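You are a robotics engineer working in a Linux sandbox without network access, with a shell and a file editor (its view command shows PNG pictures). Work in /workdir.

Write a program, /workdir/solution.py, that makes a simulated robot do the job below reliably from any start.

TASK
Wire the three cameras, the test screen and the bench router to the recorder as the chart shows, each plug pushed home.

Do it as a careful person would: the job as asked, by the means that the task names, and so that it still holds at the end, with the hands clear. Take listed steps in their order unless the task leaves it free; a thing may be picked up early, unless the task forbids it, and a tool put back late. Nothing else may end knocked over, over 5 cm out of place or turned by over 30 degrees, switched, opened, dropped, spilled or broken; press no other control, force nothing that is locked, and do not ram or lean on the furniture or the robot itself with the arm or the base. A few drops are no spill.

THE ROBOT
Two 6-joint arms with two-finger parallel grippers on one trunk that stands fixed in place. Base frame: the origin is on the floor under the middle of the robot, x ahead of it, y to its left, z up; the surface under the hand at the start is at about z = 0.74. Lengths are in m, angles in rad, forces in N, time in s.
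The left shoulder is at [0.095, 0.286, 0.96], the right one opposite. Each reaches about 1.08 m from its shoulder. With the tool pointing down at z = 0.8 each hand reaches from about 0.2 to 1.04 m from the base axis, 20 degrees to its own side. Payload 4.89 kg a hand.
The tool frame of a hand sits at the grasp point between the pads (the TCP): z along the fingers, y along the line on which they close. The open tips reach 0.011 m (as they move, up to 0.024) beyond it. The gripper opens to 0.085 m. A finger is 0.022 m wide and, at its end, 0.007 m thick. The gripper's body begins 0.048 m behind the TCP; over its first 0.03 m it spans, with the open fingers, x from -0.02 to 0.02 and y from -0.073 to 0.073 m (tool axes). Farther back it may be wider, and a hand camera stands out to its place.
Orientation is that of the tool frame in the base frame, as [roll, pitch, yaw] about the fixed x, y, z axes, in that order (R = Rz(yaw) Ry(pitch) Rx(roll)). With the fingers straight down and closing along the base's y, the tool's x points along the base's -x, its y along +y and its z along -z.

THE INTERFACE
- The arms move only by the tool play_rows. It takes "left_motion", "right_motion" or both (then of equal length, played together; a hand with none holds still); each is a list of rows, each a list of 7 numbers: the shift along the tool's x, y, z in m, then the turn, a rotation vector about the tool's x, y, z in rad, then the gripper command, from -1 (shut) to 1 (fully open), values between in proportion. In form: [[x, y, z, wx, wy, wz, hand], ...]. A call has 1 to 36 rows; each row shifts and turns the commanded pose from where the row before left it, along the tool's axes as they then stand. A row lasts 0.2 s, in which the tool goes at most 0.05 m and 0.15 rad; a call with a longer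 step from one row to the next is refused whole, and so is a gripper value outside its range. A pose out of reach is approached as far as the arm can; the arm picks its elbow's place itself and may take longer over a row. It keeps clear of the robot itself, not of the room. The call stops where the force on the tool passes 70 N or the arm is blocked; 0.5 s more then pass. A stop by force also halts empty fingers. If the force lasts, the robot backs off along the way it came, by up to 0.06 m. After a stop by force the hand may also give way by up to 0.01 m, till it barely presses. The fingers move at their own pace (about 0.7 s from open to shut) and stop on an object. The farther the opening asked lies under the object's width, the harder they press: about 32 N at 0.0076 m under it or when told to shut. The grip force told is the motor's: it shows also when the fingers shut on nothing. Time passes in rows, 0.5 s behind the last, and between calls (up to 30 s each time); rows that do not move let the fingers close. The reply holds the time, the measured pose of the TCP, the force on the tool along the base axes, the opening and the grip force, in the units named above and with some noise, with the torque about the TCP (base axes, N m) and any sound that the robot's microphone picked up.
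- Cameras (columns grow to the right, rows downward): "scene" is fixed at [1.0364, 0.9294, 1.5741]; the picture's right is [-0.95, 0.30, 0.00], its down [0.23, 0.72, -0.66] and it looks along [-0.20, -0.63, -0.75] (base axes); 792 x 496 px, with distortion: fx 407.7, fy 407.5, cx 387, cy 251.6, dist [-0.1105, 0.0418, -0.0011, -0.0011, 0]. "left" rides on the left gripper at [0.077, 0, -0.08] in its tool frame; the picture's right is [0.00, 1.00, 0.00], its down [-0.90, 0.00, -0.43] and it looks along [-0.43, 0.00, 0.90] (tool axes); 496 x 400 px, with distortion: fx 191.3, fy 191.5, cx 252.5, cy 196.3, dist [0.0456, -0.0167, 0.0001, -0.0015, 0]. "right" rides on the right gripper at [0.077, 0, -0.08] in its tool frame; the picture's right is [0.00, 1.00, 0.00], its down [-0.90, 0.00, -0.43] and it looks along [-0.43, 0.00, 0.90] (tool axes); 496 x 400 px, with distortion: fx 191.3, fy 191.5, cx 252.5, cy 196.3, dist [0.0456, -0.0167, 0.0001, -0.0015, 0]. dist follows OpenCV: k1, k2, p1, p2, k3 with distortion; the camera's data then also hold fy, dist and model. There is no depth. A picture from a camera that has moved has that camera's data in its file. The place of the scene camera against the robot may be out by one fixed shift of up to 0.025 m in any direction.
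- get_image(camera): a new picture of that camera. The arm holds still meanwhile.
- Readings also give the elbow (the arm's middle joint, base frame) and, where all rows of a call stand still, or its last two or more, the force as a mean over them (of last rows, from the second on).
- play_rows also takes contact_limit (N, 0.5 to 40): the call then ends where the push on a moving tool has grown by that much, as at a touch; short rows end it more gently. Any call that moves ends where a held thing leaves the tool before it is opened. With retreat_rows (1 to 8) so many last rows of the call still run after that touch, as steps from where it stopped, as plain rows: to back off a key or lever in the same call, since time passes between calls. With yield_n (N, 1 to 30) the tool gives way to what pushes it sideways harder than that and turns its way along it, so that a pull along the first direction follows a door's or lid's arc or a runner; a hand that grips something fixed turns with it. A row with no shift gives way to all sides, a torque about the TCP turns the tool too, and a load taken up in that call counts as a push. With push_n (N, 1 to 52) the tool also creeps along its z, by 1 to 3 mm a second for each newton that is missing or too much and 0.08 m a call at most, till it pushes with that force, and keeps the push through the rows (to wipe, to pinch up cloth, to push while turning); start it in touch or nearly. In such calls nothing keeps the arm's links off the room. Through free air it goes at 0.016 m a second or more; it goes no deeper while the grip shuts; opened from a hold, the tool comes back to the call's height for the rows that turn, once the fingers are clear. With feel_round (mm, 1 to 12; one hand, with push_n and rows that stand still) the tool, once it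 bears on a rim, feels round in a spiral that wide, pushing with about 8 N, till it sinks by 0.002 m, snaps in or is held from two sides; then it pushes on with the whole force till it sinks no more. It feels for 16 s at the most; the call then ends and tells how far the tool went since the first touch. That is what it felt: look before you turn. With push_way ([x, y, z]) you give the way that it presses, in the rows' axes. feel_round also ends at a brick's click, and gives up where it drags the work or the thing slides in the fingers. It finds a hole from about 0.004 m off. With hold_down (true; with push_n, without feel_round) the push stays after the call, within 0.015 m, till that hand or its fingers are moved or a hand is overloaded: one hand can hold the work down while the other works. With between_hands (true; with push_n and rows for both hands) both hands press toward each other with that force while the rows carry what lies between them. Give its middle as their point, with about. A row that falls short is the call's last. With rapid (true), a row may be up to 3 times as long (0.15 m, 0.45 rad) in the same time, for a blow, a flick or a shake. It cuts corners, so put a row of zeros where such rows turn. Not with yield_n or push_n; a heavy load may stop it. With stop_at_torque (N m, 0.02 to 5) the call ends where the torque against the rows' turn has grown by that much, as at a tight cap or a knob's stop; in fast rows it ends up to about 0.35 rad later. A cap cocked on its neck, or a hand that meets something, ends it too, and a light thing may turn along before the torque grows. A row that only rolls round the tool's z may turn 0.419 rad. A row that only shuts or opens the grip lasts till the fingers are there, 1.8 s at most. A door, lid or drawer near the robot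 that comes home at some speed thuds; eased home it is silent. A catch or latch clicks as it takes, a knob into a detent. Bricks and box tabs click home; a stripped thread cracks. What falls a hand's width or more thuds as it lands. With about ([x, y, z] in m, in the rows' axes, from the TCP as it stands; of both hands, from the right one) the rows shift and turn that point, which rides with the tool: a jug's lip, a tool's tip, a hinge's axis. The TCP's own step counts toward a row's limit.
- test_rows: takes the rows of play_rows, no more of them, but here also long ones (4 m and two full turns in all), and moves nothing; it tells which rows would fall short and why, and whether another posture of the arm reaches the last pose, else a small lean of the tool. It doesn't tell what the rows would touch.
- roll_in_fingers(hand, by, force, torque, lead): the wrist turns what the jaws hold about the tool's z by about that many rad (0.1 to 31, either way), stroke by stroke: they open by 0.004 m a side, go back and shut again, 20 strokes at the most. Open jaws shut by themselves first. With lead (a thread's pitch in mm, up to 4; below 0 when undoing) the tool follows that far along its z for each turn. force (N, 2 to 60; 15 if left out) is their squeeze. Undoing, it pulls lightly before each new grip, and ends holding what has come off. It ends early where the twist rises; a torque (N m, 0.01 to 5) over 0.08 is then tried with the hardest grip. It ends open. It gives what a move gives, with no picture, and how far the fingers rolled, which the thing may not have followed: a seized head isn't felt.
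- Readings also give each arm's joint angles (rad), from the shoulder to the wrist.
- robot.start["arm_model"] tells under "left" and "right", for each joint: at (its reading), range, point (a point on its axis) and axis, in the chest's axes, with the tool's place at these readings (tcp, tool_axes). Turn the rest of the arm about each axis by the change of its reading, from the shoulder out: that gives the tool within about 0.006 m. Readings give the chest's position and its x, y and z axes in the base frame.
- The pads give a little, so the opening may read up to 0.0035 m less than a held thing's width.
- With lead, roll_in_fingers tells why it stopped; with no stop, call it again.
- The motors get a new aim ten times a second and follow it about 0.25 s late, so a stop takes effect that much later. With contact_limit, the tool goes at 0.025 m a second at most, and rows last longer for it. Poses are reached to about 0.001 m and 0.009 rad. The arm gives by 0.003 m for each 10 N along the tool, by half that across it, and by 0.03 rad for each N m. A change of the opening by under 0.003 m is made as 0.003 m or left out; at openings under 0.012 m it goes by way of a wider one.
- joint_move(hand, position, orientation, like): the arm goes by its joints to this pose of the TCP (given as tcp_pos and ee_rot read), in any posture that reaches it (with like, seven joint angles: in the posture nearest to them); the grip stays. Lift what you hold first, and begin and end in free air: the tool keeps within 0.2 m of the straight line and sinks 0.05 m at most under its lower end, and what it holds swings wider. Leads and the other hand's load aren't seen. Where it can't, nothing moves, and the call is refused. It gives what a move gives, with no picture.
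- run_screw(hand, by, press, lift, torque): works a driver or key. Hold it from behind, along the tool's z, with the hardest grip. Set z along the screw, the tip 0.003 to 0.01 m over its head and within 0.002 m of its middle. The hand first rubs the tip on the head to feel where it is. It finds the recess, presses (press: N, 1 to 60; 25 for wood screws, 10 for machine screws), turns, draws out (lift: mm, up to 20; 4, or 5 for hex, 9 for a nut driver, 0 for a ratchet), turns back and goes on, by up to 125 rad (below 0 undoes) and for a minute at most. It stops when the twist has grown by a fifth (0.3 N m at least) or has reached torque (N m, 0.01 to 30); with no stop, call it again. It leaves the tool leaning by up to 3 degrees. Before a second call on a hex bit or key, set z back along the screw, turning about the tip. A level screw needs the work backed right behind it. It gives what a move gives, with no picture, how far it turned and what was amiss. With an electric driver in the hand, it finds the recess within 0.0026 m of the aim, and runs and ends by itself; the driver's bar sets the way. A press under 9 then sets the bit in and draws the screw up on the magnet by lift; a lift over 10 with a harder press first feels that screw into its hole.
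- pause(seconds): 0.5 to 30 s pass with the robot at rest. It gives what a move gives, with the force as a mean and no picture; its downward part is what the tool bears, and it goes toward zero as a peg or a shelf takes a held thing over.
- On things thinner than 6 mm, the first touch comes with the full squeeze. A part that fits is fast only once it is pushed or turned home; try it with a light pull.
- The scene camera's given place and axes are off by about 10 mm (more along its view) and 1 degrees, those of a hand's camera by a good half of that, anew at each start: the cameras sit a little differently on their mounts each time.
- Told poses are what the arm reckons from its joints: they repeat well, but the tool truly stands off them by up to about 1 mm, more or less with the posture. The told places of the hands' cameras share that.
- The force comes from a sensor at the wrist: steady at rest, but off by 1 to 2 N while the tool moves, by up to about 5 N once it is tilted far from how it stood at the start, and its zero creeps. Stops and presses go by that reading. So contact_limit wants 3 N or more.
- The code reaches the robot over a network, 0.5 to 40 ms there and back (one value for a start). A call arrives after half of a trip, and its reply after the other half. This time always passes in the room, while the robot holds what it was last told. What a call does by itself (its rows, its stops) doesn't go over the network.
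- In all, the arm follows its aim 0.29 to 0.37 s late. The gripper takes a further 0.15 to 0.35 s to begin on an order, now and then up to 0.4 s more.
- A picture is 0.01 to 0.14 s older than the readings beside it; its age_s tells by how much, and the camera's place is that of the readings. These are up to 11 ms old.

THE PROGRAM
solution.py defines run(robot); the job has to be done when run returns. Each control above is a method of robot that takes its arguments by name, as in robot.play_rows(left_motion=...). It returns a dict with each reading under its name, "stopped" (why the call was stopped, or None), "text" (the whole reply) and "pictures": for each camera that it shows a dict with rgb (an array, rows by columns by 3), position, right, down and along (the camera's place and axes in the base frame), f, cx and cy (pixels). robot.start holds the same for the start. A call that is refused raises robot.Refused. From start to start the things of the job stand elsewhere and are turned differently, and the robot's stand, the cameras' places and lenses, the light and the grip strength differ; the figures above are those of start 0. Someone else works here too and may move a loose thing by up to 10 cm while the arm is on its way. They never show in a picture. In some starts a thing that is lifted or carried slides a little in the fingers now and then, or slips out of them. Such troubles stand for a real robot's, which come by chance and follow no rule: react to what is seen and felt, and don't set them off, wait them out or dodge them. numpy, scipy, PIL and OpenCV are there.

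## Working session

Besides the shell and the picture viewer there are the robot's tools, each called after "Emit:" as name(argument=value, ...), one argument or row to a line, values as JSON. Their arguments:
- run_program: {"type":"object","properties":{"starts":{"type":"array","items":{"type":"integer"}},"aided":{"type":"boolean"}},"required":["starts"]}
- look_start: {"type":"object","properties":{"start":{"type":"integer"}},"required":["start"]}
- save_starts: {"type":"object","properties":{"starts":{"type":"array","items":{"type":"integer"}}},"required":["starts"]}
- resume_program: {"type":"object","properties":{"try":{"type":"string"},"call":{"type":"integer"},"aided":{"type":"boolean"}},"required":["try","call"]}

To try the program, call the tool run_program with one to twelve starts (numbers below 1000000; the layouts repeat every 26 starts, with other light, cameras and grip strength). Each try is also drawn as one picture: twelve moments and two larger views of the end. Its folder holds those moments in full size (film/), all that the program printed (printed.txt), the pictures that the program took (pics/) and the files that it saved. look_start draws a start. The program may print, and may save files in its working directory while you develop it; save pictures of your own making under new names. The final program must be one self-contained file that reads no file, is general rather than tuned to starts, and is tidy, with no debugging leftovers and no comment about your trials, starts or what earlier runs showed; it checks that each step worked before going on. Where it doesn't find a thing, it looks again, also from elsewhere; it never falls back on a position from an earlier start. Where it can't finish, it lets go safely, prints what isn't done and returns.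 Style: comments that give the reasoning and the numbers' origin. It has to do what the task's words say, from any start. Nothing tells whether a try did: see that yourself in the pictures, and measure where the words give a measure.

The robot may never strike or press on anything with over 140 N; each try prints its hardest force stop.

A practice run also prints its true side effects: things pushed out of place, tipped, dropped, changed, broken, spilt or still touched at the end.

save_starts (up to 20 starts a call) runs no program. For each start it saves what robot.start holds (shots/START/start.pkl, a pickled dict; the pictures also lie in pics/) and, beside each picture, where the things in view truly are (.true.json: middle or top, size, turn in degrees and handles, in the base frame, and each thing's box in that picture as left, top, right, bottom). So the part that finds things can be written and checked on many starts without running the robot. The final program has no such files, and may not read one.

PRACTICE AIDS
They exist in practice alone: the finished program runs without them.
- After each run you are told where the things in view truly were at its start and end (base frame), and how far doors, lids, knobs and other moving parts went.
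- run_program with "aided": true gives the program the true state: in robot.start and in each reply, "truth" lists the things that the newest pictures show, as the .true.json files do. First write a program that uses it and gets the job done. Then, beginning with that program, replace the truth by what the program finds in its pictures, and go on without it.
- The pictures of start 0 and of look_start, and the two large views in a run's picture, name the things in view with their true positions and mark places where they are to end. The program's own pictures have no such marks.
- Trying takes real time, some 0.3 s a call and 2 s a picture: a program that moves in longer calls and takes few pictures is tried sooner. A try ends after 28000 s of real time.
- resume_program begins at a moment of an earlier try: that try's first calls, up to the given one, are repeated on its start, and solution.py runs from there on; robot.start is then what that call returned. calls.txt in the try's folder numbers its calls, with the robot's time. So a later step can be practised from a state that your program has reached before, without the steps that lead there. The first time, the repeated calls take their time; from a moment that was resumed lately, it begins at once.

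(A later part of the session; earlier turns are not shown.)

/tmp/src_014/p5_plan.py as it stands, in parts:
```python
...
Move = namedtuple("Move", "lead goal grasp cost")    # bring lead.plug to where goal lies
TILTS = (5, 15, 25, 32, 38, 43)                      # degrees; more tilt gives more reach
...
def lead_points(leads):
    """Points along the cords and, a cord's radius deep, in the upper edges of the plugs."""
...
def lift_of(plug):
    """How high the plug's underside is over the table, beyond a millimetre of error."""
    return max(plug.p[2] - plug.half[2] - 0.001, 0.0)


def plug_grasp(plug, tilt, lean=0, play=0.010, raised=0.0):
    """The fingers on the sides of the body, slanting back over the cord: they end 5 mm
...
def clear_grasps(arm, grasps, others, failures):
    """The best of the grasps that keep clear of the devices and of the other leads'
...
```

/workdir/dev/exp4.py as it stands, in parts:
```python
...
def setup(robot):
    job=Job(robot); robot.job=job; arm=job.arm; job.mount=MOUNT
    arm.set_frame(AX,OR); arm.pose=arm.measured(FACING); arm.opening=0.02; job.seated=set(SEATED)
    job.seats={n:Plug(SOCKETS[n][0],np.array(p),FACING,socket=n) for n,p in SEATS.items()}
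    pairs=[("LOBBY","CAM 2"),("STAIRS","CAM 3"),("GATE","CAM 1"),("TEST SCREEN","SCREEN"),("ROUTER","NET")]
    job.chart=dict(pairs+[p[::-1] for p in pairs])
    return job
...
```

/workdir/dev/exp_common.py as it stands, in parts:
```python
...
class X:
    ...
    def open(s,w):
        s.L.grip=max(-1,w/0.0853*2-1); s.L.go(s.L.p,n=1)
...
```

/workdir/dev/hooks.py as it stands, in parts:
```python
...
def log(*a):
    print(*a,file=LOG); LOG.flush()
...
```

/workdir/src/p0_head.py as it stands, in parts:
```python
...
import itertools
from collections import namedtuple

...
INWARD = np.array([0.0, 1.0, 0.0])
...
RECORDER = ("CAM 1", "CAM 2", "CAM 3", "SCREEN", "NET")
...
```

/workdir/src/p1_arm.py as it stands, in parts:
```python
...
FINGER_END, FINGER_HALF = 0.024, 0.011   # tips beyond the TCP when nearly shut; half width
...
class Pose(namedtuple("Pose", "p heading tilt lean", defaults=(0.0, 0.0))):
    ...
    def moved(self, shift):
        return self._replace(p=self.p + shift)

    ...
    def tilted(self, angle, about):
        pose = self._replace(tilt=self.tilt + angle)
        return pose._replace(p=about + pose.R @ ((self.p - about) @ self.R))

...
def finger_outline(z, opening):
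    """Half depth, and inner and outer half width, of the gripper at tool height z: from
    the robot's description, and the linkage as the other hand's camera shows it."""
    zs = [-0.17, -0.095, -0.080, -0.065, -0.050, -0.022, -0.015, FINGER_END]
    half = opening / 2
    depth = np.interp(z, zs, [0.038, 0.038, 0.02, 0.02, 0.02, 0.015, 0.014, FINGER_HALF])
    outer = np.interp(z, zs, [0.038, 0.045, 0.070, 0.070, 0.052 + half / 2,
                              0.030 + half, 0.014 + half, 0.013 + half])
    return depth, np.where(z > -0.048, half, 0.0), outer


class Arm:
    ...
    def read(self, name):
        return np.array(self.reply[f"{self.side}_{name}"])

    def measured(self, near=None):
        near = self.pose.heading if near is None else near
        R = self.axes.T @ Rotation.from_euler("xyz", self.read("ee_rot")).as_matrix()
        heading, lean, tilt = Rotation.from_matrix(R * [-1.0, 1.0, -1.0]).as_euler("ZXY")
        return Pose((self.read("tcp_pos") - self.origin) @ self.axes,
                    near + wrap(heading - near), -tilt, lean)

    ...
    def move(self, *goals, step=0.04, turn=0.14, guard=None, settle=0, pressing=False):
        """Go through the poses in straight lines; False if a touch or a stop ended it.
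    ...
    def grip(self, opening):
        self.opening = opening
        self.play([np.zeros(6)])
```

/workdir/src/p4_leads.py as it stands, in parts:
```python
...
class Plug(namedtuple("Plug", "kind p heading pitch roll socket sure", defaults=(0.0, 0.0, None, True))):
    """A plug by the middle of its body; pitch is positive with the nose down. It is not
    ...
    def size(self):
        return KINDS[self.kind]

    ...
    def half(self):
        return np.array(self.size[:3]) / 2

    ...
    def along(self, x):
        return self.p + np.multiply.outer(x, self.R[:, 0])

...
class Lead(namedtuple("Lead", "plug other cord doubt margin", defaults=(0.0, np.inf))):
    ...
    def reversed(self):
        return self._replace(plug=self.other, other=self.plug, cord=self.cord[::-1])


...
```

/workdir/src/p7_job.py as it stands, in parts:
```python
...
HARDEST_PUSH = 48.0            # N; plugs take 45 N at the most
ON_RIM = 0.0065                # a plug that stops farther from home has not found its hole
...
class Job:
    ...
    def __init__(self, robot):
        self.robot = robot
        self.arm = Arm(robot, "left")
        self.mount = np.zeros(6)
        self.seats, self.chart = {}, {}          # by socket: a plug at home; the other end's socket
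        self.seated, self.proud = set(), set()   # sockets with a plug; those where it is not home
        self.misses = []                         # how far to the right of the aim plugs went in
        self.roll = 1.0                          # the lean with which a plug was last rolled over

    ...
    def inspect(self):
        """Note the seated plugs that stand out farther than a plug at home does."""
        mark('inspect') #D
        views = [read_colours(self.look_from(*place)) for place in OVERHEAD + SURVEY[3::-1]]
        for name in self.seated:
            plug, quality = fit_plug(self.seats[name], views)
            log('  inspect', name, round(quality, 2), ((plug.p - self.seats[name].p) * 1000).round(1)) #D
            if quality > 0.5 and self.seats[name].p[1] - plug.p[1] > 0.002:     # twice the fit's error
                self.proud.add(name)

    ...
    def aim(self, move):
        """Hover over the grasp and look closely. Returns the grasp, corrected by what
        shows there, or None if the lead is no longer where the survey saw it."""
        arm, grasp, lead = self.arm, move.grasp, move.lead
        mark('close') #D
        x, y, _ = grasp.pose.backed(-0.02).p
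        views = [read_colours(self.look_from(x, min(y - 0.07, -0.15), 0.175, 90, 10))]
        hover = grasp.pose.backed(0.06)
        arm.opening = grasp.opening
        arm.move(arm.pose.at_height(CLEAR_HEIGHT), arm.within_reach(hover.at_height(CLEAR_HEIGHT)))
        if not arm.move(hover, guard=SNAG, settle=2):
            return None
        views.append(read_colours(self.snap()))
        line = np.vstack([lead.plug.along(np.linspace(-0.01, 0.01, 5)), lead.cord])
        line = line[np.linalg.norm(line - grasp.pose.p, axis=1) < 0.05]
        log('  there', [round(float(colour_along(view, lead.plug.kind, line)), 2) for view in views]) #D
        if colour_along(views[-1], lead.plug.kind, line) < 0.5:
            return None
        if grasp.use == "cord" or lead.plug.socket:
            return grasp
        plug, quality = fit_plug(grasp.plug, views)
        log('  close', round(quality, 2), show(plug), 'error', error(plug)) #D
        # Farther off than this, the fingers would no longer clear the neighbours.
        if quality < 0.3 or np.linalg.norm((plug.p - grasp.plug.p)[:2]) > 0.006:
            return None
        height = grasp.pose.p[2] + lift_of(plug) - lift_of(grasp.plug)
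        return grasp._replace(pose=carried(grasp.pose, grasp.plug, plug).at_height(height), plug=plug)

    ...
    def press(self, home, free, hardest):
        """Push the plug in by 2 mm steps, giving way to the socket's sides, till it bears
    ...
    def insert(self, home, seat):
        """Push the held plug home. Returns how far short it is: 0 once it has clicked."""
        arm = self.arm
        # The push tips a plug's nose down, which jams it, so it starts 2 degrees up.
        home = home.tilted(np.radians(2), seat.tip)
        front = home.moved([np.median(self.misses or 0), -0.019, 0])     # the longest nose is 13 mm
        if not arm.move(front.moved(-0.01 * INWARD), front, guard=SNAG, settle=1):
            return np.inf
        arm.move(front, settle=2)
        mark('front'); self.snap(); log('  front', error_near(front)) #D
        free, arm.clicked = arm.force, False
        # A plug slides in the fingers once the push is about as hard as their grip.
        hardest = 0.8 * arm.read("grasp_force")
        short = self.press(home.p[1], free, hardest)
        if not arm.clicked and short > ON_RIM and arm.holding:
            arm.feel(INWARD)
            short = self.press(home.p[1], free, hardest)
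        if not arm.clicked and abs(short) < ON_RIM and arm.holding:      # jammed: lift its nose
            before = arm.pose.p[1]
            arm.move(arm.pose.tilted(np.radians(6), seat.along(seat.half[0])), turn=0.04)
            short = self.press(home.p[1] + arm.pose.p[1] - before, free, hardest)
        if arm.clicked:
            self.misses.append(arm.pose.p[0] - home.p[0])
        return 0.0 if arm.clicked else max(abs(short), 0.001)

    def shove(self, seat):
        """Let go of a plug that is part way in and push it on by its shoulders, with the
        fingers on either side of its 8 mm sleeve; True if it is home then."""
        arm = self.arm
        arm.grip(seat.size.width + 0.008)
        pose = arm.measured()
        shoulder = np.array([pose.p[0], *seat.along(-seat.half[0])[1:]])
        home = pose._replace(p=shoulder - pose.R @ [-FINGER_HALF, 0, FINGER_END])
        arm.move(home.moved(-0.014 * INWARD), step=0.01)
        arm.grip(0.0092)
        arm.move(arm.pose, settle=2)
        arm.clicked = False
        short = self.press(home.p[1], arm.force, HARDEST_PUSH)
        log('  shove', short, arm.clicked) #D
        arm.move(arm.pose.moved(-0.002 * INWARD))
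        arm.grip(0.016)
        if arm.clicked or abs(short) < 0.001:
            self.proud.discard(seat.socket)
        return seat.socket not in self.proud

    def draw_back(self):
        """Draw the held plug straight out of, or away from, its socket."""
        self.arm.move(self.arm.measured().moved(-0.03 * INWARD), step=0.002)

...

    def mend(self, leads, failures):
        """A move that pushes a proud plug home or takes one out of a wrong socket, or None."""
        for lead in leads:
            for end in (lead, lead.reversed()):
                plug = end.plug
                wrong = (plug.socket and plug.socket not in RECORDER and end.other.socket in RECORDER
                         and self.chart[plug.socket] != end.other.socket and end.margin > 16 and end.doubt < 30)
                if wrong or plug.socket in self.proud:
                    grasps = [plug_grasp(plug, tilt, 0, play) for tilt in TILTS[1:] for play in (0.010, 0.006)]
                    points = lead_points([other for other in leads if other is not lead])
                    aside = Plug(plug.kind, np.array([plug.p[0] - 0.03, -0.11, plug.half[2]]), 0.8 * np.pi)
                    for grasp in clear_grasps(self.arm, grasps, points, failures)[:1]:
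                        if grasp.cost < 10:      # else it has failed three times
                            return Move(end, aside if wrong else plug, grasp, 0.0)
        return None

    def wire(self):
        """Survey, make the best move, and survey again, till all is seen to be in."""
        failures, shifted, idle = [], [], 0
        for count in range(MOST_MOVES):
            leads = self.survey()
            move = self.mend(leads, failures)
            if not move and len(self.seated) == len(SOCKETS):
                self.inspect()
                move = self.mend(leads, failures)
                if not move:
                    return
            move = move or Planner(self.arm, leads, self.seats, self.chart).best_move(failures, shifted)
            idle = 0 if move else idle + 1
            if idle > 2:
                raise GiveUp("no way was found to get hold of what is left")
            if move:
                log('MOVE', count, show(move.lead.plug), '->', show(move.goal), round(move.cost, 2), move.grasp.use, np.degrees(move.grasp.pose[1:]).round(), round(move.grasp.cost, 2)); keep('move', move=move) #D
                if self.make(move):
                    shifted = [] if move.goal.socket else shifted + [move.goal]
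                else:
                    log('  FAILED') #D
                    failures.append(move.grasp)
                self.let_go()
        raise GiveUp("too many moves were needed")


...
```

```bash
cd /workdir && python - <<'EOF'
p='src/p7_job.py'; s=open(p).read()
old=s[s.index("        if not arm.clicked and abs(short) < ON_RIM and arm.holding:"):s.index("        if arm.clicked:\n            self.misses")]
s=s.replace(old,'')
s=s.replace('''        hardest = 0.8 * arm.read("grasp_force")
''','''        hardest = 0.8 * arm.read("grasp_force")
        hardest = TEST.get('hardest', hardest) #D
''')
s=s.replace('''        front = home.moved([np''','''        home = home.tilted(np.radians(TEST['tilts'].pop(0)), seat.tip) if TEST.get('tilts') else home #D
        front = home.moved([np''')
old=s[s.index("    def shove"):s.index("    def draw_back")]
new='''    def shove(self, seat):
        """Take a plug that is part way in by its sleeve, where the fingers can slide only as
        far as its shoulders, and push harder. Let go of, it also settles in line with its
        hole. True if it clicks."""
        arm = self.arm
        arm.grip(seat.size.width + 0.008)
        pose = arm.measured()
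        shoulder = np.array([pose.p[0], *seat.along(-seat.half[0])[1:]])
        home = pose._replace(p=shoulder - pose.R @ [-FINGER_HALF, 0, FINGER_END])
        arm.move(home.moved(-(ON_RIM + 0.002) * INWARD), step=0.01, settle=2)
        free, arm.clicked = arm.force, False
        arm.grip(0.0)
        short = self.press(home.p[1], free, HARDEST_PUSH) if 0 else 0 #D
        self.press(home.p[1], free, HARDEST_PUSH)
        log('  shove', round(home.p[1] - arm.pose.p[1], 4), arm.clicked) #D
        arm.grip(max(arm.width + 0.008, 0.013))
        if arm.clicked:
            self.proud.discard(seat.socket)
        return arm.clicked

'''.replace("        short = self.press(home.p[1], free, HARDEST_PUSH) if 0 else 0 #D\n","")
s=s.replace(old,new)
s=s.replace('''> 0.002:     # twice the fit's error''','''> 0.0035:    # the fit errs by up to 2.5 mm''')
s=s.replace('''        height = grasp.pose.p[2] + lift_of(plug)''','''        if abs(plug.pitch) < 0.06 and lift_of(plug) < 0.0006:        # flat, within the fit's error
            plug = plug._replace(p=np.array([*plug.p[:2], plug.half[2]]), pitch=0.0)
        height = grasp.pose.p[2] + lift_of(plug)''')
old=s[s.index("    def mend"):s.index("    def wire")]
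new='''    def mend(self, leads):
        """A move that takes a plug out of a wrong socket or sees to one that is not home, or
        None. That one is pushed on and taken out for a fresh try by turns, five times in all."""
        for lead in leads:
            for end in (lead, lead.reversed()):
                plug, tries = end.plug, self.mended[end.plug.socket]
                wrong = (plug.socket and plug.socket not in RECORDER and end.other.socket in RECORDER
                         and self.chart[plug.socket] != end.other.socket and end.margin > 16 and end.doubt < 30)
                if (wrong or plug.socket in self.proud) and tries < 5:
                    grasps = [plug_grasp(plug, tilt, 0, play) for tilt in TILTS[1:] for play in (0.010, 0.006)]
                    points = lead_points([other for other in leads if other is not lead])
                    aside = Plug(plug.kind, np.array([plug.p[0] - 0.03, -0.11, plug.half[2]]), 0.8 * np.pi)
                    for grasp in clear_grasps(self.arm, grasps, points, []):
                        self.mended[plug.socket] += 1
                        return Move(end, aside if wrong or tries % 2 else plug, grasp, 0.0)
        return None

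'''
s=s.replace(old,new).replace("self.mend(leads, failures)","self.mend(leads)")
s=s.replace('''        self.misses = []  ''','''        self.mended = Counter()                  # by socket: how often its plug was seen to again
        self.misses = []  ''')
open(p,'w').write(s)
p='src/p0_head.py'; s=open(p).read().replace("import namedtuple","import Counter, namedtuple"); open(p,'w').write(s)
p='src/p1_arm.py'; s=open(p).read().replace("""from
    the robot's description, and the linkage as the other hand's camera shows it.""","""from
    the robot's description and, for the linkage, from pictures of it."""); open(p,'w').write(s)
EOF
python dev/mkresume.py 019_start1038 5 > dev/exp5.py; cat >> dev/exp5.py <<'EOF'
def _run(robot):
    job=setup(robot); TEST['tilts']=[-8,5,-8,0,-9,8,0,-8]; TEST['hardest']=18
    job.wire()
EOF
./build.sh dev/exp5.py
```

```text
1711 solution.pycall 231
```

```bash
cd /workdir; ls; ls runs | tail -20; cat dev/exp5.py; cat build.sh; wc -l src/*
```

```text
__pycache__
build.sh
dev
lg.sh
mont.py
pics
runs
shots
solution.py
src
start0
v
013_start8
013_start9
014_start14
014_start18
014_start20
014_start21
014_start22
014_start23
014_start25
014_start8
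015_start22
016_start22
019_start1001
019_start1006
019_start1011
019_start1025
019_start1027
019_start1035
019_start1038
019_start1040
AX=np.array([[-0.7072392555448554, 0.7069742820049107, 0.0], [-0.7069742820049107, -0.7072392555448554, 0.0], [0.0, 0.0, 1.0000000000000002]]); OR=np.array([0.85832326728096, 0.3290783330985884, 0.7399067180370843]); MOUNT=np.array([0.0025032026456586914, -0.000738009764318277, 0.0015602986983275586, 5.203149948937958e-05, 0.014428167883098739, 0.010868099096195268]); SEATED={'CAM 1', 'NET'}; SEATS={'LOBBY': [-0.2371741953024943, -0.015082626180204346, 0.03972444782033714], 'STAIRS': [-0.15709272686163742, -0.01495705789754149, 0.03983862658260776], 'GATE': [-0.0769984649634469, -0.014928057378553525, 0.03982180737899917], 'CAM 1': [-8.924785714176054e-05, -0.015010950155997673, 0.03993293960961059], 'CAM 2': [0.04207871558177737, -0.014845515506244591, 0.03987476672500265], 'CAM 3': [0.08394289743999811, -0.014957339658732277, 0.04004436060637213], 'SCREEN': [0.1381365803360738, -0.0150799062112558, 0.040040800970718986], 'NET': [0.19011313247117748, -0.014148699279525754, 0.040266460545698365], 'TEST SCREEN': [0.2979670069455423, -0.015147196183672716, 0.040231752774367774], 'ROUTER': [0.4181163022101514, -0.013842651548271821, 0.04022403698628547]}
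def setup(robot):
    job=Job(robot); robot.job=job; arm=job.arm; job.mount=MOUNT
    arm.set_frame(AX,OR); arm.pose=arm.measured(FACING); arm.opening=0.02; job.seated=set(SEATED)
    job.seats={n:Plug(SOCKETS[n][0],np.array(p),FACING,socket=n) for n,p in SEATS.items()}
    pairs=[("LOBBY","CAM 2"),("STAIRS","CAM 3"),("GATE","CAM 1"),("TEST SCREEN","SCREEN"),("ROUTER","NET")]
    job.chart=dict(pairs+[p[::-1] for p in pairs])
    return job
def tr(job,kind):
    job.snap(); log('TRUTH',[(((np.array(t['centre'])-OR)@AX*1000).round(),t['yaw'],t['tilt'],t['foot_top_z']) for t in REC.truth if kind in t['name'] and 'plug' in t['name']])

def _run(robot):
    job=setup(robot); TEST['tilts']=[-8,5,-8,0,-9,8,0,-8]; TEST['hardest']=18
    job.wire()
#!/bin/bash
cd /workdir
if [ "$1" = final ]; then cat src/p*.py | grep -v '#D$' > solution.py
else cat src/p*.py dev/show.py dev/hooks.py "$@" > solution.py; fi
python -m py_compile solution.py && wc -l solution.py
  107 src/p0_head.py
  151 src/p1_arm.py
   93 src/p2_view.py
  168 src/p3_bench.py
  349 src/p4_leads.py
  359 src/p5_plan.py
  391 src/p7_job.py
 1618 total
```

```bash
cd /workdir; cat src/p7_job.py
```

```text
# ------------------------------------------------------------------------------ the job

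CAMERA_ON_HAND = np.array([0.077, 0.0, -0.08])
CARRY_HEIGHT = 0.088           # of the TCP: what it holds then passes over seated plugs
CLEAR_HEIGHT = 0.155           # of the TCP: the fingertips then pass over any cord
SNAG = 7.0                     # N; the force reading wanders by up to 5 N as the hand turns
TOUCH = 4.0                    # N; on a short straight way it wanders by 2 N
BEARING = 15.0                 # N; well over a nose's friction in its hole
HARDEST_PUSH = 48.0            # N; plugs take 45 N at the most
ON_RIM = 0.0065                # a plug that stops farther from home has not found its hole
MOST_MOVES = 45                # ten plugs, and ample room for clearing and second tries

# Places of the hand's camera: x, y, z, heading and tilt in degrees. The lookouts are in
# the base frame, over the table, for when the first pictures do not show the bench.
LOOKOUTS = [(0.65, 0.35, 0.50, 0, 25), (0.60, 0.0, 0.50, 0, 25), (0.60, 0.60, 0.50, 30, 25)]
CHART_VIEWS = [(-0.08, -0.09, 0.24, 90, 68), (-0.05, -0.02, 0.33, 90, 62), (-0.14, -0.03, 0.32, 90, 62),
               (0.08, -0.06, 0.31, 105, 62)]
# The survey sees all of the strip from above and from the front, which gives heights.
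SURVEY = [(-0.15, -0.10, 0.25, 170, 25), (-0.05, -0.13, 0.26, 90, 0), (0.21, -0.13, 0.26, 90, 0),
          (0.47, -0.13, 0.26, 90, 0), (0.50, -0.29, 0.20, 90, 22), (0.27, -0.29, 0.20, 90, 22),
          (0.03, -0.29, 0.20, 90, 22), (-0.22, -0.29, 0.20, 110, 25)]
# Straight down the devices' fronts, even a black plug at a black front shows on the table.
OVERHEAD = [(-0.08, -0.03, 0.25, 170, 20), (0.07, -0.025, 0.24, 175, 5), (0.22, -0.025, 0.24, 175, 5),
            (0.24, -0.025, 0.25, 5, 5), (0.39, -0.025, 0.25, 5, 5)]
# Close views with the hand turned many ways tell the camera's seat from the sockets' places.
CALIBRATION = [(-0.12, -0.17, 0.11, 90, 42), (-0.05, -0.17, 0.12, 50, 35), (0.12, -0.15, 0.12, 90, 30),
               (0.10, -0.12, 0.19, 15, 10), (0.35, -0.17, 0.11, 90, 40), (0.33, -0.12, 0.19, 165, 10),
               (0.10, -0.17, 0.12, 135, 35)]


class Job:
    """The left arm does the work: it alone reaches all of the sockets."""

    def __init__(self, robot):
        self.robot = robot
        self.arm = Arm(robot, "left")
        self.mount = np.zeros(6)
        self.seats, self.chart = {}, {}          # by socket: a plug at home; the other end's socket
        self.seated, self.proud = set(), set()   # sockets with a plug; those where it is not home
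        self.mended = Counter()                  # by socket: how often its plug was seen to again
        self.misses = []                         # how far to the right of the aim plugs went in
        self.roll = 1.0                          # the lean with which a plug was last rolled over

    # Looking

    def snap(self, camera="left"):
        picture = self.robot.get_image(camera=camera)["pictures"][camera]
        return View(picture, self.arm, self.mount, camera == "left")

    def look_from(self, x, y, z, heading, tilt):
        """A picture from this place of the camera, or from as near to it as the arm gets."""
        pose = Pose(np.array([x, y, z]), np.radians(heading), np.radians(tilt))
        self.arm.move(self.arm.within_reach(pose.moved(-pose.R @ CAMERA_ON_HAND)), settle=2)
        return self.snap()

    def find_bench(self):
        """Place the bench frame to a few millimetres: by the leads, then by the sockets."""
        arm = self.arm
        base = arm.axes, arm.origin
        views = [View(picture, arm, on_hand=False) for picture in self.robot.start["pictures"].values()]
        for lookout in [None] + LOOKOUTS:
            if lookout:
                arm.set_frame(*base)
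                views = [self.look_from(*lookout), self.snap("scene")]
            strip = find_strip(views)
            if not strip:
                continue
            middle, heading = strip
            heading += np.pi * (np.cross(level(heading), arm.shoulder - middle)[2] > 0)
            arm.set_frame(turned("Z", heading), arm.origin + middle)
            for x in (-0.08, 0.05, -0.2):
                row = find_row(self.look_from(x, -0.10, 0.30, 90, 25))
                if row:
                    arm.set_frame(arm.axes @ turned("Z", row[1]), arm.origin + arm.axes @ row[0])
                    return
        raise GiveUp("the row of sockets was not found")

    def read_chart(self):
        """The chart lists the cameras as they stand, from the left. Its screen and network
        lines need no reading: each of those plugs fits just one socket of the recorder."""
        table = np.zeros((3, 3))
        for place in CHART_VIEWS:
            seen = chart_digits(self.look_from(*place))
            table += seen * (seen.max(1, keepdims=True) > 0.6)
            (second, _), (first, order) = sorted((table[range(3), order].sum(), order)
                                                 for order in itertools.permutations(range(3)))[-2:]
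            log('chart', order, first - second, seen.max(1)) #D
            if first - second > 0.45:
                break
        if first - second < 0.15:
            raise GiveUp("the chart could not be read")
        pairs = [(camera, RECORDER[k]) for camera, k in zip(("LOBBY", "STAIRS", "GATE"), order)]
        pairs += [("TEST SCREEN", "SCREEN"), ("ROUTER", "NET")]
        self.chart = dict(pairs + [pair[::-1] for pair in pairs])

    def measure_sockets(self):
        """Find every socket to a millimetre, and set the bench frame by them."""
        arm = self.arm
        views = [self.look_from(*place) for place in SURVEY + CALIBRATION]
        places = np.array([x for _, x in SOCKETS.values()])
        sockets = np.outer(places, level(0)) + SOCKET_HEIGHT * UP
        self.mount, sockets, counts = adjust(views, arm, self.mount, sockets, 0.016)
        views += [self.look_from(x + 0.02, -0.17, 0.12, 90, 35) for x in places[counts < 2]]
        self.mount, sockets, counts = adjust(views, arm, self.mount, sockets, 0.004)
        if (counts >= 2).sum() < 7:
            raise GiveUp("the sockets could not be made out")
        slope = np.polyfit(places, sockets, 1)[0]
        turn = turned("Z", np.arctan2(slope[1], slope[0]))
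        origin = sockets.mean(0) - turn @ [places.mean(), 0, SOCKET_HEIGHT]
        arm.set_frame(arm.axes @ turn, arm.origin + arm.axes @ origin)
        for (name, (kind, _)), mouth in zip(SOCKETS.items(), (sockets - origin) @ turn):
            self.seats[name] = Plug(kind, mouth - KINDS[kind].length / 2 * INWARD, FACING, socket=name)
        log('mount', self.mount, 'origin', arm.origin, 'counts', counts) #D
        arm.opening = 0.02
        arm.move(arm.pose.at_height(CLEAR_HEIGHT))

    def survey(self):
        """The leads as they lie now. While a loose one is missing or unclear, it looks
        from overhead as well, and then all over again from a little aside."""
        mark('survey') #D
        views, aside = [], np.array([0.04, -0.02, 0.01, 0, 0])
        for places, fresh in ((SURVEY, True), (OVERHEAD, False), (SURVEY + aside, True)):
            views = ([] if fresh else views) + [read_colours(self.look_from(*place)) for place in places]
            space = Space(views)
            # Black shows less clearly than the other colours in the devices' shadow.
            self.seated = {name for name in self.seated
                           if space.occupancy(self.seats[name]) > (0.42 if SOCKETS[name][0] == "black" else 0.65)}
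            self.proud &= self.seated
            leads = [lead for kind in KINDS for lead in find_leads(
                space, views, kind, [self.seats[name] for name in sorted(self.seated) if SOCKETS[name][0] == kind])]
            log('  seen', ' '.join(f'{l.doubt:.0f}' + (f'+{l.margin:.0f}' if l.margin < 30 else '') for l in leads), checked(leads, len(views))) #D
            if len(leads) == len(SOCKETS) // 2 and all(end.doubt < (35 if fresh else 60) for end in loose_ends(leads)):
                break
        log('  leads', [show(l) for l in leads]); keep('survey', leads=leads, seated=set(self.seated), seats=self.seats) #D
        return leads

    def inspect(self):
        """Note the seated plugs that stand out farther than a plug at home does."""
        mark('inspect') #D
        views = [read_colours(self.look_from(*place)) for place in OVERHEAD + SURVEY[3::-1]]
        for name in self.seated:
            plug, quality = fit_plug(self.seats[name], views)
            log('  inspect', name, round(quality, 2), ((plug.p - self.seats[name].p) * 1000).round(1)) #D
            if quality > 0.5 and self.seats[name].p[1] - plug.p[1] > 0.0035:    # the fit errs by up to 2.5 mm
                self.proud.add(name)

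    # Handling

    def aim(self, move):
        """Hover over the grasp and look closely. Returns the grasp, corrected by what
        shows there, or None if the lead is no longer where the survey saw it."""
        arm, grasp, lead = self.arm, move.grasp, move.lead
        mark('close') #D
        x, y, _ = grasp.pose.backed(-0.02).p
        views = [read_colours(self.look_from(x, min(y - 0.07, -0.15), 0.175, 90, 10))]
        hover = grasp.pose.backed(0.06)
        arm.opening = grasp.opening
        arm.move(arm.pose.at_height(CLEAR_HEIGHT), arm.within_reach(hover.at_height(CLEAR_HEIGHT)))
        if not arm.move(hover, guard=SNAG, settle=2):
            return None
        views.append(read_colours(self.snap()))
        line = np.vstack([lead.plug.along(np.linspace(-0.01, 0.01, 5)), lead.cord])
        line = line[np.linalg.norm(line - grasp.pose.p, axis=1) < 0.05]
        log('  there', [round(float(colour_along(view, lead.plug.kind, line)), 2) for view in views]) #D
        if colour_along(views[-1], lead.plug.kind, line) < 0.5:
            return None
        if grasp.use == "cord" or lead.plug.socket:
            return grasp
        plug, quality = fit_plug(grasp.plug, views)
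        log('  close', round(quality, 2), show(plug), 'error', error(plug)) #D
        # Farther off than this, the fingers would no longer clear the neighbours.
        if quality < 0.3 or np.linalg.norm((plug.p - grasp.plug.p)[:2]) > 0.006:
            return None
        if abs(plug.pitch) < 0.06 and lift_of(plug) < 0.0006:        # flat, within the fit's error
            plug = plug._replace(p=np.array([*plug.p[:2], plug.half[2]]), pitch=0.0)
        height = grasp.pose.p[2] + lift_of(plug) - lift_of(grasp.plug)
        return grasp._replace(pose=carried(grasp.pose, grasp.plug, plug).at_height(height), plug=plug)

    def take(self, grasp):
        """Go down and take hold. Returns the grasp as it came out, or None if the fingers
        met something on their way or have something else between them."""
        arm = self.arm
        arm.move(grasp.pose.backed(0.02), guard=TOUCH, settle=1)
        arm.move(grasp.pose, guard=TOUCH, settle=1)
        if np.linalg.norm(arm.measured().p - grasp.pose.p) > (0.003 if grasp.use == "cord" else 0.005):
            return None
        arm.grip(0.0)
        pose, plug = arm.measured(), grasp.plug
        if grasp.use == "cord":
            return grasp._replace(pose=pose) if EMPTY < arm.width < 0.008 else None
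        if not plug.size.height - 0.002 < arm.width < np.hypot(plug.size.width, plug.size.height):
            return None
        # The fingers have centred the plug between them and turned it their way.
        across = pose.R[:, 1]
        plug = plug._replace(p=plug.p - ((plug.p - pose.p) @ across) * across, heading=pose.heading)
        return grasp._replace(pose=pose, plug=plug)

    def let_go(self):
        """Open a little, so as not to brush the neighbours, and draw the hand away."""
        arm = self.arm
        if not arm.opening:
            arm.grip(max(arm.width + 0.008, 0.013))
        arm.move(arm.measured().backed(0.05), guard=SNAG)
        arm.move(arm.within_reach(arm.pose.at_height(max(arm.pose.p[2], CLEAR_HEIGHT))), guard=SNAG)

    def carry(self, pose, turned_by=1.0):
        """Take what the hand holds to over this pose, having turned it by that share of
        the way; False if it snagged or fell."""
        arm = self.arm
        start = arm.measured().backed(0.025)
        lifted, over = start.at_height(CARRY_HEIGHT), pose.at_height(CARRY_HEIGHT)
        lifted = lifted.moved(np.clip(over.p - lifted.p, -0.02, 0.02))
        lifted.p[1] = min(lifted.p[1], -0.06)                # room to turn before the devices
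        midway = over._replace(p=lifted.toward(over, turned_by).p)
        path = [start, arm.within_reach(lifted), arm.within_reach(midway), over]
        return arm.move(*path, guard=SNAG) and arm.holding

    def lower(self, pose):
        """Let what the hand holds down to the height of this pose."""
        if self.arm.holding:
            self.arm.move(self.arm.pose.at_height(pose.p[2] + 0.001), guard=TOUCH)

    def roll_over(self, on_side):
        """Put down the held plug, which lay on an edge or on its narrow side, rolled on by a
        radian. On its side, it was rolled the wrong way or its cord has twisted it back."""
        self.roll *= -1 if on_side else 1
        pose = Pose(np.array([min(self.arm.pose.p[0], 0.45), -0.12, 0.04]), FACING, 0.1, self.roll)
        self.carry(pose)
        self.lower(pose)

    def press(self, home, free, hardest):
        """Push the plug in by 2 mm steps, giving way to the socket's sides, till it bears
        after its click or is stuck. home is the hand's y with the plug at home, free the
        force reading in free air. Returns how far short of home it is."""
        arm = self.arm
        for _ in range(24):
            clicked = arm.clicked
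            aside = np.clip((arm.force - free) * [1, 0, 1], -4, 4) * GIVE / 2
            arm.move(arm.pose.moved(0.002 * INWARD + aside), pressing=True)
            short = home - arm.measured().p[1]
            limit = BEARING if clicked or short > ON_RIM else hardest
            if free[1] - arm.force[1] > limit or short < -0.006 or arm.width < EMPTY:
                break
        arm.move(arm.measured(), pressing=True)              # ease off, lest the arm spring forward
        return short

    def insert(self, home, seat):
        """Push the held plug home. Returns how far short it is: 0 once it has clicked."""
        arm = self.arm
        # The push tips a plug's nose down, which jams it, so it starts 2 degrees up.
        home = home.tilted(np.radians(2), seat.tip)
        home = home.tilted(np.radians(TEST['tilts'].pop(0)), seat.tip) if TEST.get('tilts') else home #D
        front = home.moved([np.median(self.misses or 0), -0.019, 0])     # the longest nose is 13 mm
        if not arm.move(front.moved(-0.01 * INWARD), front, guard=SNAG, settle=1):
            return np.inf
        arm.move(front, settle=2)
        mark('front'); self.snap(); log('  front', error_near(front)) #D
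        free, arm.clicked = arm.force, False
        # A plug slides in the fingers once the push is about as hard as their grip.
        hardest = 0.8 * arm.read("grasp_force")
        hardest = TEST.get('hardest', hardest) #D
        short = self.press(home.p[1], free, hardest)
        if not arm.clicked and short > ON_RIM and arm.holding:
            arm.feel(INWARD)
            short = self.press(home.p[1], free, hardest)
        if arm.clicked:
            self.misses.append(arm.pose.p[0] - home.p[0])
        return 0.0 if arm.clicked else max(abs(short), 0.001)

    def shove(self, seat):
        """Take a plug that is part way in by its sleeve, where the fingers can slide only as
        far as its shoulders, and push harder. Let go of, it also settles in line with its
        hole. True if it clicks."""
        arm = self.arm
        arm.grip(seat.size.width + 0.008)
        pose = arm.measured()
        shoulder = np.array([pose.p[0], *seat.along(-seat.half[0])[1:]])
        home = pose._replace(p=shoulder - pose.R @ [-FINGER_HALF, 0, FINGER_END])
        arm.move(home.moved(-(ON_RIM + 0.002) * INWARD), step=0.01, settle=2)
        free, arm.clicked = arm.force, False
        arm.grip(0.0)
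        self.press(home.p[1], free, HARDEST_PUSH)
        log('  shove', round(home.p[1] - arm.pose.p[1], 4), arm.clicked) #D
        arm.grip(max(arm.width + 0.008, 0.013))
        if arm.clicked:
            self.proud.discard(seat.socket)
        return arm.clicked

    def draw_back(self):
        """Draw the held plug straight out of, or away from, its socket."""
        self.arm.move(self.arm.measured().moved(-0.03 * INWARD), step=0.002)

    def plug_in(self, move, home):
        """Bring the held plug to its socket and push it home; True if it is."""
        arm, seat = self.arm, move.goal
        # Turning early lets the slack of a closing loop bulge away from the devices.
        if not self.carry(home.moved(-0.04 * INWARD), 0.4 if move.lead.other.socket else 1.0):
            return False
        self.seated.add(seat.socket)                         # unless the next survey finds it empty
        short = self.insert(home, seat)
        if short == 0:
            return True
        self.proud.add(seat.socket)
        if short < ON_RIM and arm.holding:
            return self.shove(seat)
        self.draw_back()
        return False

    def make(self, move):
        """Make a move, up to letting go; False if the plug did not get to its goal."""
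        arm, plug, goal = self.arm, move.lead.plug, move.goal
        grasp = self.aim(move)
        grasp = grasp and self.take(grasp)
        if not grasp:
            return False
        if plug.socket and goal.socket:
            return self.shove(goal)
        if goal.socket and abs(arm.width - plug.size.width) > 0.0012:    # thrice the reading's step
            self.roll_over(on_side=arm.width < plug.size.width)
            return False
        if plug.socket:
            self.proud.add(plug.socket)                      # till a survey shows that it is out
            self.draw_back()
        there = carried(grasp.pose, grasp.plug, goal)
        if goal.socket and self.plug_in(move, there):
            return True
        done = not goal.socket and self.carry(there)
        if not done and not plug.socket and arm.holding:     # put it back where it lay
            there = grasp.pose
            self.carry(there)
        self.lower(there)
        return done

    def mend(self, leads):
        """A move that takes a plug out of a wrong socket or sees to one that is not home, or
        None. That one is pushed on and taken out for a fresh try by turns, five times in all."""
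        for lead in leads:
            for end in (lead, lead.reversed()):
                plug, tries = end.plug, self.mended[end.plug.socket]
                wrong = (plug.socket and plug.socket not in RECORDER and end.other.socket in RECORDER
                         and self.chart[plug.socket] != end.other.socket and end.margin > 16 and end.doubt < 30)
                if (wrong or plug.socket in self.proud) and tries < 5:
                    grasps = [plug_grasp(plug, tilt, 0, play) for tilt in TILTS[1:] for play in (0.010, 0.006)]
                    points = lead_points([other for other in leads if other is not lead])
                    aside = Plug(plug.kind, np.array([plug.p[0] - 0.03, -0.11, plug.half[2]]), 0.8 * np.pi)
                    for grasp in clear_grasps(self.arm, grasps, points, []):
                        self.mended[plug.socket] += 1
                        return Move(end, aside if wrong or tries % 2 else plug, grasp, 0.0)
        return None

    def wire(self):
        """Survey, make the best move, and survey again, till all is seen to be in."""
        failures, shifted, idle = [], [], 0
        for count in range(MOST_MOVES):
            leads = self.survey()
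            move = self.mend(leads)
            if not move and len(self.seated) == len(SOCKETS):
                self.inspect()
                move = self.mend(leads)
                if not move:
                    return
            move = move or Planner(self.arm, leads, self.seats, self.chart).best_move(failures, shifted)
            idle = 0 if move else idle + 1
            if idle > 2:
                raise GiveUp("no way was found to get hold of what is left")
            if move:
                log('MOVE', count, show(move.lead.plug), '->', show(move.goal), round(move.cost, 2), move.grasp.use, np.degrees(move.grasp.pose[1:]).round(), round(move.grasp.cost, 2)); keep('move', move=move) #D
                if self.make(move):
                    shifted = [] if move.goal.socket else shifted + [move.goal]
                else:
                    log('  FAILED') #D
                    failures.append(move.grasp)
                self.let_go()
        raise GiveUp("too many moves were needed")


def run(robot):
    job = Job(robot)
    robot.job = job #D
    try:
        Arm(robot, "right").move(Pose(np.array([0.33, -0.50, 0.38]), 0.0))     # out of the way
        job.find_bench()
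        job.read_chart()
        job.measure_sockets()
        job.wire()
    except (GiveUp, robot.Refused) as reason:
        print(f"Stopped: {reason}.")
    job.let_go()
    missing = [name for name in SOCKETS if name not in job.seated - job.proud]
    print(f"Not done: no plug is home in {', '.join(missing)}." if missing else "All ten plugs are home.")
```

Emit:
resume_program(
  try="019_start1038",
  call=231,
  aided=true,
)

```text
start 1038: the program ran to its end; ended at 3419 s after 1831 calls; force stops 0; side effects: none; picture: runs/020_start1038/film.png
truly, at the start (base frame, m): yellow video lead middle [0.934, 0.564, 0.744]; yellow video plug middle [1.09, 0.69, 0.746], turned -52.0 degrees; yellow video plug middle [0.772, 0.449, 0.746], turned 125.0 degrees; yellow video lead middle [0.882, 0.543, 0.743]; yellow video plug middle [0.999, 0.704, 0.746], turned -37.0 degrees; yellow video plug middle [0.763, 0.384, 0.746], turned 140.0 degrees; yellow video lead middle [0.735, 0.267, 0.743]; yellow video plug middle [0.875, 0.404, 0.746], turned -49.0 degrees; yellow video plug middle [0.581, 0.15, 0.746], turned 117.0 degrees; black screen lead middle [0.648, 0.165, 0.745]; black screen plug middle [0.781, 0.312, 0.746], turned -40.0 degrees; black screen plug middle [0.504, 0.03, 0.746], turned 131.0 degrees; blue network lead middle [0.517, 0.2, 0.743]; blue network plug middle [0.658, 0.346, 0.746], turned -44.0 degrees; blue network plug middle [0.377, 0.054, 0.746], turned 136.0 degrees; caddy leaflet middle [0.828, -0.199, 0.873], turned 45.0 degrees
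truly, at the end (base frame, m): yellow video lead middle [0.863, 0.466, 0.765]; yellow video plug middle [1.015, 0.506, 0.78], turned -135.0 degrees; yellow video plug middle [0.813, 0.313, 0.779], turned -135.0 degrees; yellow video lead middle [0.847, 0.458, 0.764]; yellow video plug middle [0.901, 0.394, 0.779], turned -151.0 degrees; yellow video plug middle [0.846, 0.338, 0.779], turned -133.0 degrees; yellow video lead middle [0.818, 0.432, 0.76]; yellow video plug middle [0.958, 0.449, 0.78], turned -135.0 degrees; yellow video plug middle [0.787, 0.279, 0.78], turned -136.0 degrees; black screen lead middle [0.631, 0.263, 0.759]; black screen plug middle [0.749, 0.242, 0.779], turned -138.0 degrees; black screen plug middle [0.636, 0.128, 0.78], turned -135.0 degrees; blue network lead middle [0.573, 0.192, 0.764]; blue network plug middle [0.714, 0.202, 0.78], turned -134.0 degrees; blue network plug middle [0.553, 0.041, 0.78], turned -135.0 degrees; sample lamp middle [1.333, 0.562, 0.888], turned -135.0 degrees
```

```bash
cd /workdir; cat lg.sh; ./lg.sh runs/020* | cut -c1-220 | head -150
```

```text
#!/bin/bash
# compact log: moves, failures, doubtful surveys, stops and noises
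python3 - "$@" <<'P'
import sys,re
for run in sys.argv[1:]:
    run=run.replace('runs/',''); out=[]
    for l in open(f'/workdir/runs/{run}/log.txt'):
        l=l.rstrip(); w=l.split()
        if l.startswith('MOVE'):
            m=re.match(r'MOVE (\d+) (.*) -> (.*) (\S+) (push|shift|cord) ',l); f=lambda t:re.sub(r',-?\d+ h.*','',t).replace('yel(','y').replace('bla(','k').replace('blu(','b')
            out.append(f'| {m[1]} {f(m[2])}>{f(m[3])}'+('' if m[5]=='push' else ' '+m[5][0])+(f' c{m[4]}' if float(m[4])>3 else ''))
        elif w[0]=='FAILED': out.append('FAIL')
        elif w[0]=='seen':
            n=[t for t in w[1:6] if t[0].isdigit()]
            if len(n)<5 or any(int(t.split('+')[0])>=35 or ('+' in t and int(t.split('+')[1])<16 and k<3) for k,t in enumerate(n)) or 'MISPAIR' in l: out.append('{'+' '.join(n)+(' MISPAIR' if 'MISPAIR' in l else '')+'}')
        elif l.startswith('      '):
            if 'feel_round' in l: out.append('feel')
            elif 'stopped' in l: out.append('lost' if 'left the tool' in l else f'touch@{w[0]}' if "4.0}" in l else f'STOP@{w[0]}')
            h=re.search(r"heard: ([^']*)",l)
            if h and h[1]!='snap': out.append(f'{h[1]}@{w[0]}')
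        elif w[0] not in('there','close','leads','front','inspect','mount','chart'): out.append('\n'+l[:200])
    print(run,' '.join(out))
P
020_start1038 | 0 y-24,-150>CAM 2 feel 
  shove 0.0069 False FAIL | 1 CAM 2>CAM 2 
  shove 0.0087 False FAIL | 2 CAM 2>y12,-110 | 3 y42,-111>CAM 2 
  shove 0.0035 False FAIL | 4 CAM 2>CAM 2 
  shove 0.0015 False FAIL | 5 CAM 2>y12,-110 touch@245 | 6 y47,-112>CAM 2 
  shove 0.0076 False FAIL | 7 CAM 2>CAM 2 
  shove 0.0077 False FAIL | 8 y156,-91>CAM 3 
  shove 0.0004 True | 9 y-331,-160>GATE 
  shove 0.0074 False FAIL | 10 GATE>GATE 
  shove 0.0078 False FAIL | 11 GATE>y-107,-110 {11+6 10 9+6 10 12+25} | 12 y-99,-138>y-339,-113 s | 13 y-327,-112>GATE 
  shove -0.0074 False FAIL | 14 k94,-146>SCREEN 
  shove 0.0005 True | 15 y-81,-21>y-321,-113 s touch@670 | 16 k438,-52>TEST SCREEN 
  shove 0.0066 False FAIL | 17 k351,-46>TEST SCREEN | 18 b466,-163>ROUTER | 19 y-318,-112>GATE 
  shove -0.0061 False FAIL {12+14 11+14 8 11 11} | 20 GATE>GATE 
  shove 0.0028 False FAIL {12+15 12+15 9 12 11} | 21 GATE>y-107,-110 touch@939 | 22 y-100,-131>GATE 
  shove -0.0037 True {19+10 11+10 9 11 11} | 23 y-77,-14>y-317,-113 s STOP@1027 STOP@1028 FAIL {17+11 11+11 9 11 11} | 24 y-77,-15>y-317,-113 c STOP@1057 STOP@1058 FAIL {16+6 11+6 9 11 11} | 25 y-77,-15>y-317,-113 c STOP
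  shove -0.0001 True {84 10 9 11 11} | 40 y-257,-87>STAIRS {84+26 10+26 9 12 10} | 41 y-287,-144>LOBBY {88+19 13+19 9 11 11}
```

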